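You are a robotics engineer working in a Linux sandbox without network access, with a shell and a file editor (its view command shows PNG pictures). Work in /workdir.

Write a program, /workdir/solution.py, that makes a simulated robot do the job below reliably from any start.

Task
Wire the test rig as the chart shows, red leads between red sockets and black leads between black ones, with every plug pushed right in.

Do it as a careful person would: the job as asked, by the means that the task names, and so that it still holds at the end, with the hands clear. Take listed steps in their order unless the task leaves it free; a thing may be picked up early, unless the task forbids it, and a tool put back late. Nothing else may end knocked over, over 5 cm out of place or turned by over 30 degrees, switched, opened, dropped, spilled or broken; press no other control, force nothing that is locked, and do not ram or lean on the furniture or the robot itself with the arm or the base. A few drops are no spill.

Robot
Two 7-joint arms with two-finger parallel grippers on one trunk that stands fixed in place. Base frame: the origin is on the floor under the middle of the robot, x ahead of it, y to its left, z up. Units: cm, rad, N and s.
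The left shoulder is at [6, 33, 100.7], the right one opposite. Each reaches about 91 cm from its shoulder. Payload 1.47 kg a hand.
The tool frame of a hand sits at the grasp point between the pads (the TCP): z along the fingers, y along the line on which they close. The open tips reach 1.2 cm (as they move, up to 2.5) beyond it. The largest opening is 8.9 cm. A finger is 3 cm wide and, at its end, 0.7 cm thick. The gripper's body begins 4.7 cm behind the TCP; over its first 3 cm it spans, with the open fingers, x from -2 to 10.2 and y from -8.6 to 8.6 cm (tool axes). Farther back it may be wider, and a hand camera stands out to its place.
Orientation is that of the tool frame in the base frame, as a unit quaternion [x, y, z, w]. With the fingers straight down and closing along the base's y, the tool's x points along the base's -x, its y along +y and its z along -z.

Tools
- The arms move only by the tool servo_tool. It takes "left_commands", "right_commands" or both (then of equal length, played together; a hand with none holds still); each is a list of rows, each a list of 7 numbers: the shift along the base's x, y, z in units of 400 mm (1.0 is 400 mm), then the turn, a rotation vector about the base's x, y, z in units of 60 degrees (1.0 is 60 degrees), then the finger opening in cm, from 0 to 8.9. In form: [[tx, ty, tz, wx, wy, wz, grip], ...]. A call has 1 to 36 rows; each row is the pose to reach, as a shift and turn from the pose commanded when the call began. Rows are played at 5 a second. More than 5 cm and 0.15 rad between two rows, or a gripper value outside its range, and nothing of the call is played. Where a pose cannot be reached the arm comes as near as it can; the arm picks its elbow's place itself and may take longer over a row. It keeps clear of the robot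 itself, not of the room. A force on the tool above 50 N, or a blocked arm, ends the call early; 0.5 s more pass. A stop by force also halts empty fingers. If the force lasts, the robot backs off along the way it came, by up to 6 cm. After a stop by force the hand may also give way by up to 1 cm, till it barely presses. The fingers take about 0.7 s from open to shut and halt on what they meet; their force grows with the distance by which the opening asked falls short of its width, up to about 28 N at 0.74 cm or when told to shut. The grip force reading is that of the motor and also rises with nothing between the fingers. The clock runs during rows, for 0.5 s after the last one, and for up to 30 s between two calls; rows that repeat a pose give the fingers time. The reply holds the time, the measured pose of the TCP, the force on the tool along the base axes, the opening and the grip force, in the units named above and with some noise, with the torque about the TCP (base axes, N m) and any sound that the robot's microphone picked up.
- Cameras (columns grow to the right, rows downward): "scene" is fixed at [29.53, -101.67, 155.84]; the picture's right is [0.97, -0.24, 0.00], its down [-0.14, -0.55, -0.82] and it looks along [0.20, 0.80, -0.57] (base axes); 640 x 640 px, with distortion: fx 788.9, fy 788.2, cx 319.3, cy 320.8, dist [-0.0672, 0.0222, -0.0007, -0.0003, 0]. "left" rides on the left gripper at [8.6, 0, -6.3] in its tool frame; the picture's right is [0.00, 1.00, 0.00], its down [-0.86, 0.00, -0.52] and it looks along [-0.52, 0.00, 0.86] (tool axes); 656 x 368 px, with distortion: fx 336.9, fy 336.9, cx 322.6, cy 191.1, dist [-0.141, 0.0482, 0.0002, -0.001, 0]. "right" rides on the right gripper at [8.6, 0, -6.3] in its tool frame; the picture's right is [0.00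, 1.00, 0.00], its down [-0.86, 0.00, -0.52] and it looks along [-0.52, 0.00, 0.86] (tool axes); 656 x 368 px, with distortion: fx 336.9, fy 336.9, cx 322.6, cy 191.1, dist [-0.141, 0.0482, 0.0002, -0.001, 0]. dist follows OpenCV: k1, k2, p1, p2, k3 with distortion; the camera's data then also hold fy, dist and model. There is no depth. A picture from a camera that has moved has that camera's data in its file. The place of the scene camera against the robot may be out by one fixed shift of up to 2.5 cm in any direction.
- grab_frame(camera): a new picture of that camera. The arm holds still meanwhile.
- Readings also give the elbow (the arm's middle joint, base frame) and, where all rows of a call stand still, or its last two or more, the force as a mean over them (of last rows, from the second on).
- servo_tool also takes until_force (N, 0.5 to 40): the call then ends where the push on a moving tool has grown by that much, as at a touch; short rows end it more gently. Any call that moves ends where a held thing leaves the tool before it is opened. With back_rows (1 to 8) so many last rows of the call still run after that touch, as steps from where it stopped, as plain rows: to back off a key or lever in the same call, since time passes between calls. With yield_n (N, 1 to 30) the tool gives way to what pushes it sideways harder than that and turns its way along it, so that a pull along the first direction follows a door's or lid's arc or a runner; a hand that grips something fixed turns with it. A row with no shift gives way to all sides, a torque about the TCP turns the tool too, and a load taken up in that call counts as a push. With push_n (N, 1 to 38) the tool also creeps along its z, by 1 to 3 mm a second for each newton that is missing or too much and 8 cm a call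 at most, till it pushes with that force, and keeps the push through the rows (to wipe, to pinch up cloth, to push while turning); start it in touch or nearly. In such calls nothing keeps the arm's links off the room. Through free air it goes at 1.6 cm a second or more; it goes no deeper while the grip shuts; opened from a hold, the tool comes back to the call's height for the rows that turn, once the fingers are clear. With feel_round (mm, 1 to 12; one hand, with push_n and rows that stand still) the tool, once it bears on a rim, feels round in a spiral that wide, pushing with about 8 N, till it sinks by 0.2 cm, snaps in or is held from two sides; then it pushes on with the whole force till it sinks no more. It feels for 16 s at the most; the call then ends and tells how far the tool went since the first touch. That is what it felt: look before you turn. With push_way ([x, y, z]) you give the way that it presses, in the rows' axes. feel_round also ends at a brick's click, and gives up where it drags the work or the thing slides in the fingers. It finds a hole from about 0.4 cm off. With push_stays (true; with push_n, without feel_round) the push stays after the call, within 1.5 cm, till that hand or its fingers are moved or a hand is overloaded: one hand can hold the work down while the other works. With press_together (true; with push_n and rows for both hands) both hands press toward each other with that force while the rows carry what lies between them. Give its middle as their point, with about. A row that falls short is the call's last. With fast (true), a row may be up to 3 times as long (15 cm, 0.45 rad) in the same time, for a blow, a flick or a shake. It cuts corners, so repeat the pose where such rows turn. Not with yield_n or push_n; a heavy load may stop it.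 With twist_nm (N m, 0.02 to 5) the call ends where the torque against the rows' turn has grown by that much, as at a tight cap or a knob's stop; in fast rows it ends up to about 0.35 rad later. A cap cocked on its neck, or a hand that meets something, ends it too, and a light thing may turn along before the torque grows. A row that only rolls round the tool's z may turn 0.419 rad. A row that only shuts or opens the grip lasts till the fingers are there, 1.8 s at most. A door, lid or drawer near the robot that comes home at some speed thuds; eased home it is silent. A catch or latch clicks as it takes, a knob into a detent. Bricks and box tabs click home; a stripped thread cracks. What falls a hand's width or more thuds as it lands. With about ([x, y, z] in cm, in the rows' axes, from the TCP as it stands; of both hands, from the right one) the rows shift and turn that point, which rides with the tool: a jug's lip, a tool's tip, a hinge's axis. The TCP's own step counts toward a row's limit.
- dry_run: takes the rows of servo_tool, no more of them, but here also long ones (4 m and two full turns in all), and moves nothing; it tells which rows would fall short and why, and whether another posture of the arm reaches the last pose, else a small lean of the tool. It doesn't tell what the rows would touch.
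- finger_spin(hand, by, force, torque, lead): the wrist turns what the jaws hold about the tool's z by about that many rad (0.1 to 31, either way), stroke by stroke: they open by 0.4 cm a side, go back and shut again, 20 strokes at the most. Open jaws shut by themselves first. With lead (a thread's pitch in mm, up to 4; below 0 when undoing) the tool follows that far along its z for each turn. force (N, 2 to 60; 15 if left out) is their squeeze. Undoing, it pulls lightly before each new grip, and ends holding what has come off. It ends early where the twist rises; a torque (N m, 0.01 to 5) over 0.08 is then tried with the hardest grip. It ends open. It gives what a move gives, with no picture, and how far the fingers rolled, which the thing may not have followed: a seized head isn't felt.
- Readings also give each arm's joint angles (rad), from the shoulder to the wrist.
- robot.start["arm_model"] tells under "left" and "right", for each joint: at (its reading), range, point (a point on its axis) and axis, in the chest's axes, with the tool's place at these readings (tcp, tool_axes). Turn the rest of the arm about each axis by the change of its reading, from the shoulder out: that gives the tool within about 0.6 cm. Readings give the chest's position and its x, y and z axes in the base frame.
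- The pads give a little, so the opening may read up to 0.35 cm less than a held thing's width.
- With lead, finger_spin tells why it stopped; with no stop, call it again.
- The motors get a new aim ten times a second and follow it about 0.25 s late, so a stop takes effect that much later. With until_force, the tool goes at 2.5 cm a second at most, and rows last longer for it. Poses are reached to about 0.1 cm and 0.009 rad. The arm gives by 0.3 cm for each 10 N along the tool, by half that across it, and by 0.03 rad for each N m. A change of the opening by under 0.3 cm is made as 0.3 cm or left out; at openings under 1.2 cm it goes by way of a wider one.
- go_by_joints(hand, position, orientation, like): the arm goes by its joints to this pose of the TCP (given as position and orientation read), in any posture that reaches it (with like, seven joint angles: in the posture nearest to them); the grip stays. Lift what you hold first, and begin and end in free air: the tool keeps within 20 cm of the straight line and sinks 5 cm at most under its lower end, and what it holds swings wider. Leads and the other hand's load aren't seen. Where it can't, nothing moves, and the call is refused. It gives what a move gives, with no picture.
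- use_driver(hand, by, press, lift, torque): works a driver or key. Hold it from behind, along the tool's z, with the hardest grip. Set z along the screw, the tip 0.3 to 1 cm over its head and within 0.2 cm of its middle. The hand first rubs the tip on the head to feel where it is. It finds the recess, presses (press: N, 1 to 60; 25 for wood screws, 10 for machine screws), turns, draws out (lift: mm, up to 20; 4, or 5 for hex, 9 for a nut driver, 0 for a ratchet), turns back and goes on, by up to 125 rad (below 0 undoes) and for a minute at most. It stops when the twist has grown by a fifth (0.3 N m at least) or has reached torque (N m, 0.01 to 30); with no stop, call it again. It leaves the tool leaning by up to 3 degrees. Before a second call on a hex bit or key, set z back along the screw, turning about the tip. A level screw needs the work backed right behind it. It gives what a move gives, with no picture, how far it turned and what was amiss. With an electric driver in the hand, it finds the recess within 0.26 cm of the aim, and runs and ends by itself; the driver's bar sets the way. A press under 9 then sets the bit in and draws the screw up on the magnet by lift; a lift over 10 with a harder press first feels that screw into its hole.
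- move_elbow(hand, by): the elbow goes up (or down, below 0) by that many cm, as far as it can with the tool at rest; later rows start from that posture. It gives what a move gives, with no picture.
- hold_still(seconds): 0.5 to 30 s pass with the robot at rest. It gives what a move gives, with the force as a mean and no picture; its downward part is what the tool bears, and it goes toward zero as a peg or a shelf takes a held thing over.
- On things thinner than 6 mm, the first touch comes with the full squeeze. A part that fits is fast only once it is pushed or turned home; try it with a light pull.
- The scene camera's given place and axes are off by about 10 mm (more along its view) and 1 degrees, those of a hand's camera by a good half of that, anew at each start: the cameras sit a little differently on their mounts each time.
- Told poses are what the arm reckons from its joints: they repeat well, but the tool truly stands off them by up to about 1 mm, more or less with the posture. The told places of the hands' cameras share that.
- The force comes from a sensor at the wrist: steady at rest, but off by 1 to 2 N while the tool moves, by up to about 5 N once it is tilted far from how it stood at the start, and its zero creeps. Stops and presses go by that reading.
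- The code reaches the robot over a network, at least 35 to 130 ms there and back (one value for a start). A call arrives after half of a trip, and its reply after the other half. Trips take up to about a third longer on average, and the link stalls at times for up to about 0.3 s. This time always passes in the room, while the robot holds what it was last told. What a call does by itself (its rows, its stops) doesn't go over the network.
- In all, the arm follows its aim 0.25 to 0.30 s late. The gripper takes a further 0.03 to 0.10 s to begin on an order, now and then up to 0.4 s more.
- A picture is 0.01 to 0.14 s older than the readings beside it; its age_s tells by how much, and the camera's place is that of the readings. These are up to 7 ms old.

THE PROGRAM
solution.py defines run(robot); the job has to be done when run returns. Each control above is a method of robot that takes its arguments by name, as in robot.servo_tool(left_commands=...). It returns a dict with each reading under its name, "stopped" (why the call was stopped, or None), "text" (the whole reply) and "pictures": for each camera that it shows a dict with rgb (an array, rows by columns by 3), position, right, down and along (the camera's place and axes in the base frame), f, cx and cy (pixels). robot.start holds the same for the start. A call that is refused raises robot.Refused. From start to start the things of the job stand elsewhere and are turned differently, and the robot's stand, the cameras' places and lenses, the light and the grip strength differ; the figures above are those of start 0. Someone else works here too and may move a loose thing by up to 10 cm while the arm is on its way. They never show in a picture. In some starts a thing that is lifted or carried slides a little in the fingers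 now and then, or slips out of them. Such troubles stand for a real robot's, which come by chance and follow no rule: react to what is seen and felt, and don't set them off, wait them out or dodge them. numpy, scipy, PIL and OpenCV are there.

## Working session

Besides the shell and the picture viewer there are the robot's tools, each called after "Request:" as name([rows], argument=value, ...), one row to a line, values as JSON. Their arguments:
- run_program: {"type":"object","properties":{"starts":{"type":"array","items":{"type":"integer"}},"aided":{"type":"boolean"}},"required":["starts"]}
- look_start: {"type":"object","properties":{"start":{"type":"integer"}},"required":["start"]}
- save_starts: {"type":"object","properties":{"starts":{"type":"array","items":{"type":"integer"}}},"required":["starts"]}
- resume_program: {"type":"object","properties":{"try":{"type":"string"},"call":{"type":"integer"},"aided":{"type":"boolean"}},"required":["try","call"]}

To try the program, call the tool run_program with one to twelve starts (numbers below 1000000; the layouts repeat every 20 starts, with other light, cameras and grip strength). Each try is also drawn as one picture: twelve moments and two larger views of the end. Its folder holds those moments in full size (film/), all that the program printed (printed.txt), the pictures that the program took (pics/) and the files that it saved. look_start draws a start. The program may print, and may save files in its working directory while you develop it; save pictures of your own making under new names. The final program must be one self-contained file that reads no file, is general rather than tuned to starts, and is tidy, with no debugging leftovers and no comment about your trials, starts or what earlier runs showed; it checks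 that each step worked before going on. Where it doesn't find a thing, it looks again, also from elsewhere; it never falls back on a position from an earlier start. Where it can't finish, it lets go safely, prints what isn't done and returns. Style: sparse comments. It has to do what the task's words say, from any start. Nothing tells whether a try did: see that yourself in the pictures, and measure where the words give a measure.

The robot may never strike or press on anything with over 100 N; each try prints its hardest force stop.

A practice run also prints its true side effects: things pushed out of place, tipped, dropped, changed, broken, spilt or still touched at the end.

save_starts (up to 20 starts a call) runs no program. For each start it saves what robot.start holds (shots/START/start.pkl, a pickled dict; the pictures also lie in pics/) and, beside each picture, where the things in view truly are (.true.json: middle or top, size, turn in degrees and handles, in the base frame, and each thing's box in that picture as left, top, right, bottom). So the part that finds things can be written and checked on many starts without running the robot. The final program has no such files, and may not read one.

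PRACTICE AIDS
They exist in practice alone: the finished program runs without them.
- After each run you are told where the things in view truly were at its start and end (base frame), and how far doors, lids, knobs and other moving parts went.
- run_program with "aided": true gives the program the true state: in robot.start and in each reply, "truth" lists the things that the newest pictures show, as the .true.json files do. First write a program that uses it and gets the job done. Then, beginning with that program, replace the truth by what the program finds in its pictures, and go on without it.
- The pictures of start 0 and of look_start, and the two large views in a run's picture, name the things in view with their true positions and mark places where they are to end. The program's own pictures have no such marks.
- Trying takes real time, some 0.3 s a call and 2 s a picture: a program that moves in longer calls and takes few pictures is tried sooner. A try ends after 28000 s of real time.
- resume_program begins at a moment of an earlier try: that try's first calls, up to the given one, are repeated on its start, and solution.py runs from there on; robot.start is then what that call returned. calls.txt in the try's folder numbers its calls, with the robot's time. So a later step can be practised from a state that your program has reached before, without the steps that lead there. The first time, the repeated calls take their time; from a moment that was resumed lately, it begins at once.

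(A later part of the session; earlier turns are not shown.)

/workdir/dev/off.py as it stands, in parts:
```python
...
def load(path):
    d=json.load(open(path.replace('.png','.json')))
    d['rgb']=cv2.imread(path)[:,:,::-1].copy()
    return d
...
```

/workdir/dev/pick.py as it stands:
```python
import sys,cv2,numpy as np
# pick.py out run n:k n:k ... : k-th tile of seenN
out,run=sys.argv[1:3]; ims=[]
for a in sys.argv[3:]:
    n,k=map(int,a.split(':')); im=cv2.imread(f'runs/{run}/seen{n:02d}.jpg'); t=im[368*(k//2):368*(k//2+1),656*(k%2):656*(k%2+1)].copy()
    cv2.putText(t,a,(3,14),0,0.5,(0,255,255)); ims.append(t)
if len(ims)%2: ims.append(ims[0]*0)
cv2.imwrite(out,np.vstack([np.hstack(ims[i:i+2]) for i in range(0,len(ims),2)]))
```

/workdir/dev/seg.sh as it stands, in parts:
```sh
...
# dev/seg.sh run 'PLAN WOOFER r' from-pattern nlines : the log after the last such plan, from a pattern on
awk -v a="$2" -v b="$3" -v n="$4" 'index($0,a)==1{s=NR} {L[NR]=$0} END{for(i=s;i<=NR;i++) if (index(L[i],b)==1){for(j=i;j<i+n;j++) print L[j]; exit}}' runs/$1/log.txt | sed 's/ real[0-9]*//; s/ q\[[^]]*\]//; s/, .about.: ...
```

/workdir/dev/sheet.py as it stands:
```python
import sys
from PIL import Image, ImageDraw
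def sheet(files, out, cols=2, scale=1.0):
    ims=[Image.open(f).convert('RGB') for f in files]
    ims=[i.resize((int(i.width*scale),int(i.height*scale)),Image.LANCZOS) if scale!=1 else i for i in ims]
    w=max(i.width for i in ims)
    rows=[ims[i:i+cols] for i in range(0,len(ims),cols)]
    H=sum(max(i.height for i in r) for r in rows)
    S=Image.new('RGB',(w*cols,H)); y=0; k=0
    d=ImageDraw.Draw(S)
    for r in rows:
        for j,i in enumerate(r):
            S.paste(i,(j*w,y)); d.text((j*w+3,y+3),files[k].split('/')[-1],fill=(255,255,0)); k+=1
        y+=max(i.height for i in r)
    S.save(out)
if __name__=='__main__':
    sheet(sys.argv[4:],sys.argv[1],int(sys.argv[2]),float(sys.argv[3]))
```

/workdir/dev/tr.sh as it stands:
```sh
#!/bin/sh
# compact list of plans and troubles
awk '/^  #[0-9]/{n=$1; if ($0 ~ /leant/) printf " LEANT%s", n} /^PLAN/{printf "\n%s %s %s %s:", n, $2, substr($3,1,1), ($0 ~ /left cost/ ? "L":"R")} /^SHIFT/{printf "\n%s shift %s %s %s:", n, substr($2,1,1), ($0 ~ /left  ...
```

```bash
cd /workdir && R=runs/026_start115; awk '/^  #[0-9]/{n=substr($1,2)+0; if ($2=="look") f=$4} n>=437 && n<=1125 && /^(HELD|FIRST|PUSHED|PLAN)/{print n, ($1=="HELD"?f:""), $0}' $R/log.txt | cut -c1-140 | awk 'NR<=36 || NR>84'; grep -m3 leant $R/log.txt | sed 's/ real[0-9]*//' | cut -c1-330
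```

```text
437  PLAN WOOFER r[45.95 12.1  74.72][-0.43  0.9   0.01]0.95 right cost 2.58 grasp 0.66 barrel retreat [ 0.   -0.01  1.  ] axis [-0.98  0.  
454 502_right.png HELD [0.12 0.06 0.13] [-0.98  0.    0.2 ] 0.02 [0.88 0.8  0.65] [0. 0. 0.] 0.0
455  FIRST [0.03 0.11 0.26]
456  PUSHED -0.17 False
483 532_right.png HELD [0.17 0.04 0.03] [-0.95  0.    0.31] 0.11 [0.89 0.82 0.61] [0. 0. 0.] 0.0
485 534_right.png HELD [ 0.02 -0.04  0.02] [-0.95  0.    0.31] 0.0 [0.71 0.76 0.35] [-0.55 -0.28  0.  ] 0.5
486  FIRST [-0.04  0.12  0.34]
487  PUSHED 0.03 False
512 562_right.png HELD [ 0.23 -0.02  0.03] [-0.74  0.    0.67] 0.43 [0.34 0.35 0.85] [-0.55 -0.2   0.  ] 0.47
513  FIRST [-0.07  0.01 -0.  ]
514  PUSHED 0.58 False
538 589_right.png HELD [0.5  0.1  0.59] [-0.94  0.    0.34] 0.04 [0.47 0.23 0.77] [-0.58 -0.2   0.  ] 0.47
540 591_right.png HELD [-0.03 -0.06 -0.07] [-0.93  0.    0.36] 0.02 [0.47 0.2  0.68] [-0.52 -0.22  0.  ] 0.25
541  FIRST [ 0.04 -0.04 -0.24]
542  PUSHED 1.64 False
546  PUSHED 2.29 False
573 625_right.png HELD [ 0.73 -0.04  1.23] [-0.99  0.    0.15] 0.17 [0.51 0.24 0.65] [-0.6  -0.47  0.  ] 0.22
574  FIRST [ 0.09  0.06 -1.3 ]
575  PUSHED 2.24 False
579  PUSHED 1.33 False
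603  PLAN WOOFER r[43.18 -7.24 74.75][0.04 1.   0.02]0.93 right cost 2.56 grasp 0.66 barrel retreat [-0.   -0.02  1.  ] axis [-0.98 -0.    0
621 675_right.png HELD [0.19 0.06 0.17] [-0.97 -0.    0.23] 0.05 [0.92 0.83 0.62] [0. 0. 0.] 0.0
623 677_right.png HELD [-0.04 -0.02 -0.03] [-0.98 -0.    0.22] 0.01 [0.89 0.79 0.59] [0.   0.18 0.  ] 0.3
624  FIRST [-0.01  0.11  0.2 ]
625  PUSHED 0.01 False
649 704_right.png HELD [0.37 0.02 0.11] [-0.87 -0.    0.5 ] 0.3 [0.66 0.78 0.17] [0. 0. 0.] 0.0
651 706_right.png HELD [-0.03  0.   -0.03] [-0.87 -0.    0.5 ] 0.0 [0.39 0.73 0.18] [ 0.15 -0.47  0.  ] 0.16
652  FIRST [-0.09  0.1   0.41]
653  PUSHED -0.26 False
676 732_right.png HELD [0.69 0.   1.11] [-0.96 -0.    0.3 ] 0.22 [0.54 0.6  0.81] [-0.58 -0.25  0.  ] 0.23
678 734_right.png HELD [-0.11  0.1  -0.38] [-0.89 -0.    0.45] 0.17 [0.71 0.35 0.75] [-0.55 -0.28  0.  ] 0.94
680 736_right.png HELD [-0.5  -0.12 -0.71] [-0.74 -0.    0.67] 0.27 [0.3  0.35 0.86] [-0.58 -0.2   0.  ] 0.56
681  FIRST [-0.08  0.07  0.45]
682  PUSHED 1.55 False
686  PUSHED 1.57 False
712 769_right.png HELD [-0.3   0.04 -0.53] [-0.66  0.    0.75] 0.39 [0.17 0.23 0.71] [-0.6 -0.6  0. ] 0.02
1082 984_right.png HELD [-1.06  0.1  -0.81] [-0.42  0.    0.91] 0.44 [0.38 0.55 0.75] [-0.55 -0.3   0.  ] 0.25
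1083  FIRST [-0.02  0.03  0.22]
1084  PUSHED -0.08 False
1105  PLAN WOOFER r[43.06 -5.65 75.04][ 0.06  0.96 -0.26]0.93 right cost 2.32 grasp 0.55 barrel retreat [0.01 0.26 0.97] axis [-0.98  0.    
1122 984_right.png HELD [0.12 0.04 0.06] [-0.97  0.    0.24] 0.06 [0.84 0.82 0.55] [0. 0. 0.] 0.0
1124 984_right.png HELD [-0.01  0.   -0.01] [-0.97  0.    0.24] 0.0 [0.67 0.76 0.46] [0. 0. 0.] 0.0
1125  FIRST [0.01 0.01 0.08]
  #825 servo right n8 {'push_n': 24, 'feel_round': 5, 'about': [3.8893535082410513, -1.726901574370541, -1.0201797807419863]} t1812.6 p[49.15, -13.4, 83.32] F[1.8, -0.3, -0.1] w1.2 q[ 0.64  0.82  0.33  2.3  -1.93  2.04  3.01]  stopped in row 8 (right hand): the arm was blocked (hand on something outside); the commanded pose is n
  #826 servo right n5 {'until_force': 14} t1814.2 p[49.21, -13.39, 85.49] F[1.5, -0.1, -1.1] w1.2 q[ 0.62  0.74  0.34  2.34 -1.93  2.02  2.98]   ['the right wrist leant on something, up to 12 N']
  #829 servo right n9 {'until_force': 2.5} t1818.6 p[49.28, -13.81, 83.41] F[1.3, -0.1, -0.9] w1.2 q[ 0.63  0.81  0.33  2.31 -1.94  2.03  3.02]   ['the right wrist leant on something, up to 26 N']
```

```bash
cd /workdir && P=runs/026_start115/pics; python3 dev/sheet.py v/a.png 2 1.0 $P/502_right.png $P/534_right.png $P/562_right.png $P/677_right.png $P/736_right.png runs/026_start115/film/$(ls runs/026_start115/film | sed -n 8p); grep -E "^TRACK" runs/026_start115/log.txt | grep WOOF | head; python3 dev/pick.py v/b.png 026_start115 26:1 26:0 27:1 31:1; python3 - <<'E'
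import pickle,numpy as np
np.set_printoptions(precision=2,suppress=True)
for n in (1,26,27,31,40):
    d=pickle.load(open(f'/workdir/runs/026_start115/seen{n:02d}.pkl','rb')); print(n,d['sockets']['WOOFER','red'],d['sockets']['WOOFER','black'],d['sockets']['TWEETER','red'])
E
```

```text
TRACK WOOFER 0.69 0.52 [-0.45 -0.15  0.  ] 0.018 
TRACK WOOFER 0.73 0.59 [-0.3 -0.3  0. ] 0.024 
TRACK WOOFER 0.65 0.51 [-0.45 -0.3   0.  ] 0.024 
TRACK WOOFER 0.65 0.47 [-0.45 -0.15  0.  ] 0.018 
TRACK WOOFER 0.73 0.58 [-0.45 -0.15  0.  ] 0.018 
TRACK WOOFER 0.73 0.60 [-0.3  -0.15  0.  ] 0.018 
TRACK WOOFER 0.54 0.45 [-0.45 -0.3   0.  ] 0.024 
TRACK WOOFER 0.56 0.47 [-0.45 -0.3   0.  ] 0.024 
TRACK WOOFER 0.74 0.59 [-0.45 -0.15  0.  ] 0.018 
TRACK WOOFER 0.74 0.59 [-0.3  -0.15  0.  ] 0.018 
1 [ 53.75 -15.    81.82] [ 53.8  -18.4   81.82] [ 53.96 -28.49  81.82]
26 [ 53.75 -15.    81.82] [ 53.8  -18.4   81.82] [ 53.96 -28.49  81.82]
27 [ 53.75 -15.    81.82] [ 53.8  -18.4   81.82] [ 53.96 -28.49  81.82]
31 [ 53.75 -15.    81.82] [ 53.8  -18.4   81.82] [ 53.96 -28.49  81.82]
40 [ 53.75 -15.    81.82] [ 53.8  -18.4   81.82] [ 53.96 -28.49  81.82]
```

View /workdir/v/a.png

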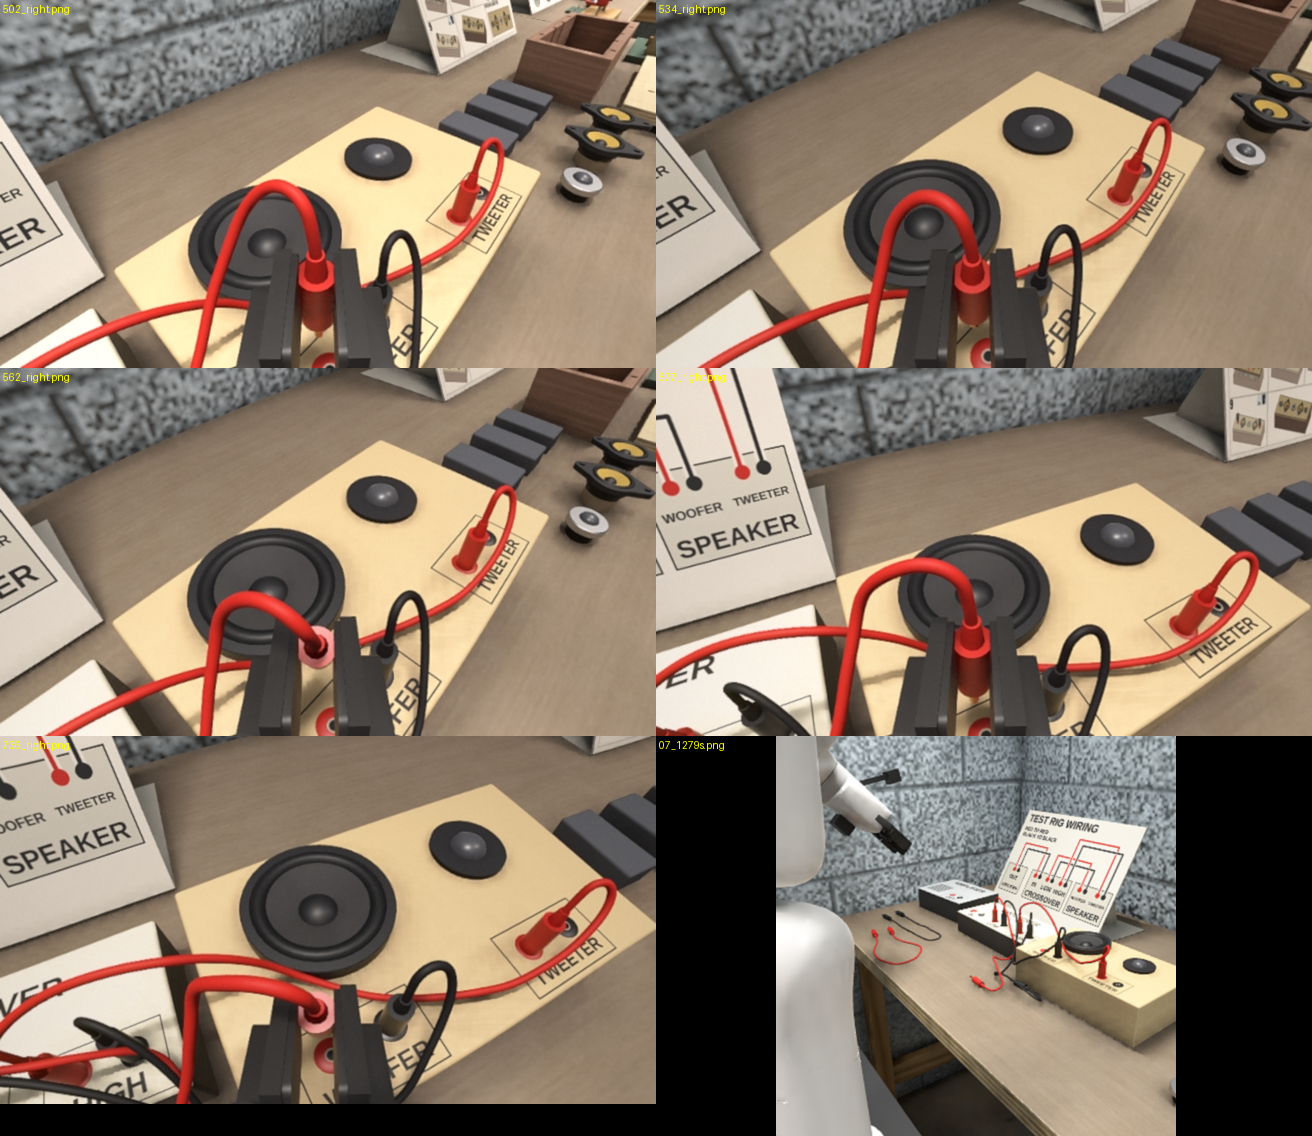

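```bash
cd /workdir && grep -n "pop" runs/026_start115/log.txt | sed 's/ real[0-9]*//; s/ q\[[^]]*\]//' | cut -c1-200 | tail -4; cat > /tmp/n3.py <<'E'
import re,glob,collections,numpy as np
for f in sorted(glob.glob('runs/016_*/log.txt')+glob.glob('runs/02[5-9]_*/log.txt')):
    d=collections.defaultdict(list)
    for l in open(f):
        if l.startswith('TRACK'):
            n=[float(x) for x in re.findall(r'-?\d+\.\d*',l)]
            if n[0]>0.35: d[l.split()[1]].append('%.2f/%.2f(%.1f,%.1f,%.2f)%s'%(n[0],n[1],n[2],n[3],n[5],'M'*('MOVED' in l)))
    for k,v in d.items(): print(f[5:17],k,len(v),*v[:5])
E
python3 /tmp/n3.py | cut -c1-190
```

```text
2047:  #1291 servo left n5 {'until_force': 14} t2878.0 p[51.89, -14.96, 86.01] F[1.5, 0.6, 1.4] w1.2   ['heard: pop']
016_start100 OUT 3 0.41/0.27(-0.1,-0.3,0.00) 0.50/0.24(-0.3,-0.3,-0.01)M 0.77/0.40(0.3,0.3,0.01)M
016_start110 OUT 1 0.56/0.37(-0.3,-0.3,-0.01)
016_start112 IN 2 0.83/0.64(-0.3,0.0,-0.02) 0.80/0.53(-0.3,0.1,-0.03)M
026_start101 OUT 1 0.62/0.52(0.0,0.3,0.02)
026_start115 WOOFER 14 0.69/0.52(-0.5,-0.1,0.02) 0.73/0.59(-0.3,-0.3,0.02) 0.65/0.51(-0.5,-0.3,0.02) 0.65/0.47(-0.5,-0.1,0.02) 0.73/0.58(-0.5,-0.1,0.02)
026_start119 OUT 1 0.56/0.43(-0.1,-0.3,0.01)
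```

```bash
cd /workdir && awk '/^  #[0-9]/{n=substr($1,2)+0} n>=85 && n<=126 && ((!/^  #/ && !/^ *[0-9] +r\[/ && !/^(ARCH|STROKE|HELD|FIRST|PU|WAY|TRACK|CROSS|COVER)/))' runs/026_start108/log.txt | cut -c1-170 | grep -v " 4[0-9]\.[0-9]* *74\| 14\.[0-9]* *74" | head -24; grep -h -c SHIFT runs/026_*/log.txt | tr '\n' ' '; for s in 105 107 109 117; do echo "== $s"; dev/tr.sh 026_start$s | grep -v '! s[0-9]*$' ; done; for s in 113 118 119; do dev/tr.sh 026_start$s | grep '\[\|~'; done
```

```text
SEEN 3 views 4 bench 73.99
      0  b[38.04 -8.54 74.56][-0.2   0.98  0.01]0.89 mate 5 2.7 cord 51 gap 10.4 
      2  b[33.92 13.98 74.52][0.12 0.99 0.  ]0.86 mate 7 0.5 cord 50 gap 13.5 
      5  b[42.27 -7.66 74.62][-0.19  0.98  0.02]0.81 mate 0 2.7 cord 51 gap 6.5 
      6  b[30.86 12.4  76.78][0.13 0.99 0.05]0.69 mate 4 0.5 cord 50 gap 16.5 
      7  b[31.34 11.41 77.78][ 0.06  1.   -0.07]0.68 mate 2 0.5 cord 50 gap 16.0 
   option 1.18 TWEETER b[42.27 -7.66 74.62][-0.19  0.98  0.02]0.81 left cost 7.59 grasp 3.55 barrel retreat [ 0.   -0.02  1.  ]
   option 2.38 HIGH b[42.27 -7.66 74.62][-0.19  0.98  0.02]0.81 right cost 6.33 grasp 4.04 barrel retreat [ 0.   -0.02  1.  
   option 4.22 TWEETER b[38.04 -8.54 74.56][-0.2   0.98  0.01]0.89 left cost 4.17 grasp 1.60 barrel retreat [-0.1  -0.03  0.99]
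   option 4.56 WOOFER b[30.86 12.4  76.78][0.13 0.99 0.05]0.69 right cost 6.93 grasp 5.06 barrel retreat [ 0.29 -0.09  0.95
   option 5.42 HIGH b[38.04 -8.54 74.56][-0.2   0.98  0.01]0.89 right cost 2.85 grasp 1.60 barrel retreat [-0.1  -0.03  0.99
   option 5.76 LOW b[30.86 12.4  76.78][0.13 0.99 0.05]0.69 right cost 6.62 grasp 5.06 barrel retreat [ 0.29 -0.09  0.95
SHIFT b[42.27 -7.66 74.62][-0.19  0.98  0.02]0.81 right cost 1.47 grasp 1.27 ends retreat [-0.34 -0.08  0.94] axis [ 0.  1. -0.] centre [ 0.   -0.    2.82] open 4.2
NEAR b[42.27 -7.66 74.62][-0.19  0.98  0.02]0.81 -> b[42.48 -7.37 74.61][-0.22  0.97  0.04]0.59
TOUCH True [-0.13  0.    1.  ]
LAY [ 38.42 -16.51  78.46]
SEEN 4 views 4 bench 73.99
      0  b[33.91 13.99 74.59][0.12 0.99 0.04]0.88 mate 6 0.5 cord 50 gap 13.5 
      4  b[ 38.28 -15.78  74.69][0.09 1.   0.02]0.74 mate None 0.0 cord 55 gap 8.7 
      5  b[30.86 12.4  76.78][0.13 0.99 0.05]0.69 mate 3 0.5 cord 50 gap 16.5 
      6  b[31.34 11.41 77.78][ 0.06  1.   -0.07]0.68 mate 0 0.5 cord 50 gap 16.0 
   option 2.17 TWEETER b[33.91 13.99 74.59][0.12 0.99 0.04]0.88 right cost 8.03 grasp 5.66 barrel retreat [-0.01 -0.03  1.  
   option 3.33 TWEETER b[31.34 11.41 77.78][ 0.06  1.   -0.07]0.68 right cost 2.12 grasp 0.06 barrel retreat [0.3  0.05 0.95] a
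   option 3.37 HIGH b[33.91 13.99 74.59][0.12 0.99 0.04]0.88 right cost 6.80 grasp 4.72 barrel retreat [ 0.09 -0.05  0.99
2 3 2 8 12 7 3 2 2 8 0 3 == 105
 s1
#231 HIGH b R: [#247 the arm has no way from a plug to its socket] s8
#291 TWEETER b R: [#315 a plug could not be carried to its socket (stopped i] s10
#361 IN r L: [#377 the arm has no way from a plug to its socket] s12
#453 shift b L barrel: s15
#518 shift b L ends: s17
#554 OUT b L: [#572 the arm has no way from a plug to its socket] s18
#585 OUT b R: 1.64! s19 s20 s21
== 107
 s1
#160 shift r R ends: s6
#188 HIGH b R: 1.61! s7 [#225 the other end of a black lead was not found] s8
#233 shift b R cord: s9
#292 WOOFER r R: [#300 the fingers met something on their way to a plug] s11
#311 WOOFER r R: [#318 the fingers met something on their way to a plug] s12
#329 shift r R ends: s13
#355 shift r R ends: s14
#383 WOOFER r R: [#390 the fingers met something on their way to a plug] s15
#401 WOOFER r R: [#408 the fingers met something on their way to a plug] s16
#419 shift r R ends: s17
#512 shift r L barrel: s20
#618 shift b L ends: s23
#645 shift b L ends: s24
#747 OUT b R: 1.64! s26 s27 s28
== 109
 s1
#192 shift b R ends: [#201 a plug is no longer where it was seen] s7
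#215 shift b R ends: [#227 the fingers closed to 0.0 cm, which is not the width] s8
#238 shift b R ends: [#250 the fingers closed to 0.0 cm, which is not the width] s9
#262 shift b R ends: [#269 the fingers met something on their way to a plug] s10
#280 shift b R cord: s11
#533 shift b L ends: [#535 the arm found no way to a plug] s17
#544 shift b L ends: s18
#604 OUT b R: 1.60! s20 s21 s22
== 117
 s1
#121 shift b R ends: s5
#353 shift r L ends: s10
#450 shift b L ends: s13
#511 shift b L ends: [#512 the arm found no way to a plug] s15
#555 shift b L barrel: s17
#582 OUT b L: 0.88 1.91! pull0.82~~~~ [#644 a plug did not go home] [The red plug is no longer in OUT.] s18 [#658 the other end of a red lead was not found] s19 [#666 the other end of a red lead was not found] s20
#674 shift r L cord: s21
#699 OUT r L: [#709 the fingers closed to 0.3 cm, which is not the width] s22
#720 OUT r L: [#739 a plug could not be carried to its socket (stopped i] s23
#750 OUT r L: [#768 a plug could not be carried to its socket (stopped i] s24
#815 shift b L ends: s26
#843 OUT b R: [#852 a plug is no longer where it was seen] s27
#863 shift b L cord: s28
#891 OUT b L: 1.55! s29 s30 s31
#92 WOOFER r R: 1.78 1.29~~~~ 1.71! s4
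#192 WOOFER b L: 1.18 1.95~~~ 1.52 1.33~~~ 1.67! s6
#322 HIGH b R: 1.84! s8 [#355 the other end of a black lead was not found] s9
#531 shift b L ends: [#532 the arm found no way to a plug] s15
#368 OUT b L: [#384 the arm has no way from a plug to its socket] s12
#121 LOW r R: 1.19 1.98~~~~ 2.46! s5
#423 shift b L ends: [#424 the arm found no way to a plug] s13
```

```bash
cd /workdir && awk '/^  #[0-9]/{n=substr($1,2)+0} n>=600 && n<=648' runs/026_start117/log.txt | sed 's/ real[0-9]*//; s/ q\[[^]]*\]//; s/, .about.: \[[^]]*\]//; s/until_force/uf/; s/stopped in row/stop/; s/ (left hand): the force on the tool changed by as much as was asked.*\(\[.*\)/ \1/; s/ (left hand): the force on the tool changed by as much as was asked.*//; s/servo left//' | cut -c1-150 | tail -38; grep -n "pop" runs/026_start117/log.txt | cut -c1-30
```

```text
  #617  n1 {'uf': 4} t1331.2 p[58.64, 26.84, 85.59] F[0.2, -0.1, -0.3] w1.24   
  #618  n8 {'uf': 2.5} t1333.5 p[58.6, 26.83, 84.61] F[0.2, -0.3, 0.3] w1.24  stop 8
  #619  n13 {'uf': 3} t1336.7 p[53.59, 25.51, 84.62] F[0.2, -0.2, -0.5] w1.24   
STROKE [-5.05 -1.42  0.  ] -0.3 5.23
  #620  n2 {'uf': 5.0} t1338.2 p[53.6, 25.48, 86.85] F[0.1, 0.0, -0.5] w1.24   
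  #621  n3 {'uf': 4} t1340.6 p[57.61, 27.42, 86.95] F[-0.1, -0.3, -0.5] w1.24   
  #622  n1 {'uf': 4} t1341.7 p[57.72, 27.39, 85.56] F[-0.2, -0.2, -0.3] w1.24   
  #623  n8 {'uf': 2.5} t1344.2 p[57.59, 27.41, 84.63] F[0.1, 0.1, 0.1] w1.24  stop 8
  #624  n13 {'uf': 3} t1345.9 p[58.01, 26.13, 84.6] F[-0.3, -0.1, 0.6] w1.24  stop 5
  #625  n1  t1346.7 p[57.88, 26.67, 84.62] F[0.0, -0.2, 0.2] w1.24   
STROKE [ 1.42 -5.05  0.  ] -0.3 0.83
  #626  n2 {'uf': 5.0} t1348.2 p[57.9, 26.76, 86.82] F[0.1, -0.1, -0.7] w1.24   
  #627  n1 {'uf': 4} t1349.1 p[58.05, 25.82, 86.95] F[0.2, -0.3, -0.6] w1.24   
  #628  n1 {'uf': 4} t1350.3 p[58.11, 25.9, 85.58] F[0.1, -0.3, -0.6] w1.24   
  #629  n8 {'uf': 2.5} t1352.7 p[58.07, 25.82, 84.61] F[-0.1, -0.1, 0.5] w1.24  stop 8
  #630  n6 {'uf': 3} t1354.5 p[57.47, 27.99, 84.62] F[0.6, -1.7, -0.1] w1.24   
STROKE [-0.61  2.17  0.  ] -0.3 2.21
  #631  n2 {'uf': 5.0} t1355.6 p[57.49, 28.07, 84.97] F[0.0, -1.1, -1.4] w1.24  stop 2
  #632  n3 {'uf': 5.0} t1356.8 p[57.52, 27.9, 85.11] F[-0.6, -0.5, -4.0] w1.24  stop 2
  #633 dry ok
LAY [44.6  20.38 77.79]
  #634  n3 {'uf': 6} t1358.3 p[57.53, 27.96, 85.44] F[0.0, -0.2, -0.7] w1.24  stop 1
  #635  n2 {'uf': 6} t1360.0 p[58.61, 27.07, 87.76] F[-0.2, -0.2, -0.9] w1.24   ['heard: pop']
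  #636 dry ok
LAY [44.6  20.38 77.79]
  #637  n2 {'uf': 6} t1361.8 p[58.65, 27.09, 89.82] F[-0.2, -0.1, -0.8] w1.24   
  #638  n7 {'uf': 6} t1364.5 p[53.92, 24.82, 89.71] F[-0.3, -0.2, -0.9] w1.24   
  #639  n7 {'uf': 6} t1367.1 p[49.26, 22.72, 89.8] F[0.1, -0.1, -0.6] w1.24   
  #640  n7 {'uf': 6} t1369.8 p[44.58, 20.35, 89.81] F[-0.1, 0.1, -0.4] w1.24   
  #641  n9 {'uf': 6} t1375.2 p[44.66, 20.34, 77.74] F[-0.3, 0.0, -0.3] w1.24   
  #642  n3 {'uf': 3} t1376.4 p[44.67, 20.34, 77.16] F[-0.1, 0.0, -0.2] w1.24   
  #643  n1  t1377.4 p[44.66, 20.33, 77.17] F[-0.2, 0.2, -0.3] w3.01   
  #644  n2 {'uf': 5} t1380.0 p[45.23, 19.23, 81.99] F[-0.1, 0.2, -0.5] w3.01   
OUT-IN, black: a plug did not go home
  #645  n1 {'uf': 5.0} t1380.9 p[45.24, 19.24, 81.97] F[-0.2, 0.2, -0.6] w3.01   
  #646  n8 {'uf': 5.0} t1386.1 p[45.24, 19.25, 93.49] F[-0.2, 0.3, -0.5] w3.01   
  #647  n1  t1387.3 p[45.26, 19.26, 93.49] F[-0.2, 0.2, -0.5] w8.87   
  #648 go_by left n0  t1389.8 p[52.78, 1.1, 102.95] F[0.0, 0.0, -0.6] w8.87 dq 0.06  
389:  #243 servo right n7 {'un
929:  #610 servo left n7 {'unt
959:  #635 servo left n2 {'unt
```

```bash
cd /workdir && python3 dev/pick.py v/a.png 026_start117 17:1 17:3 18:1 18:3; grep -E "^  #(60[0-4]) look" runs/026_start117/log.txt
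```

```text
  #602 look left 654_left.png
```

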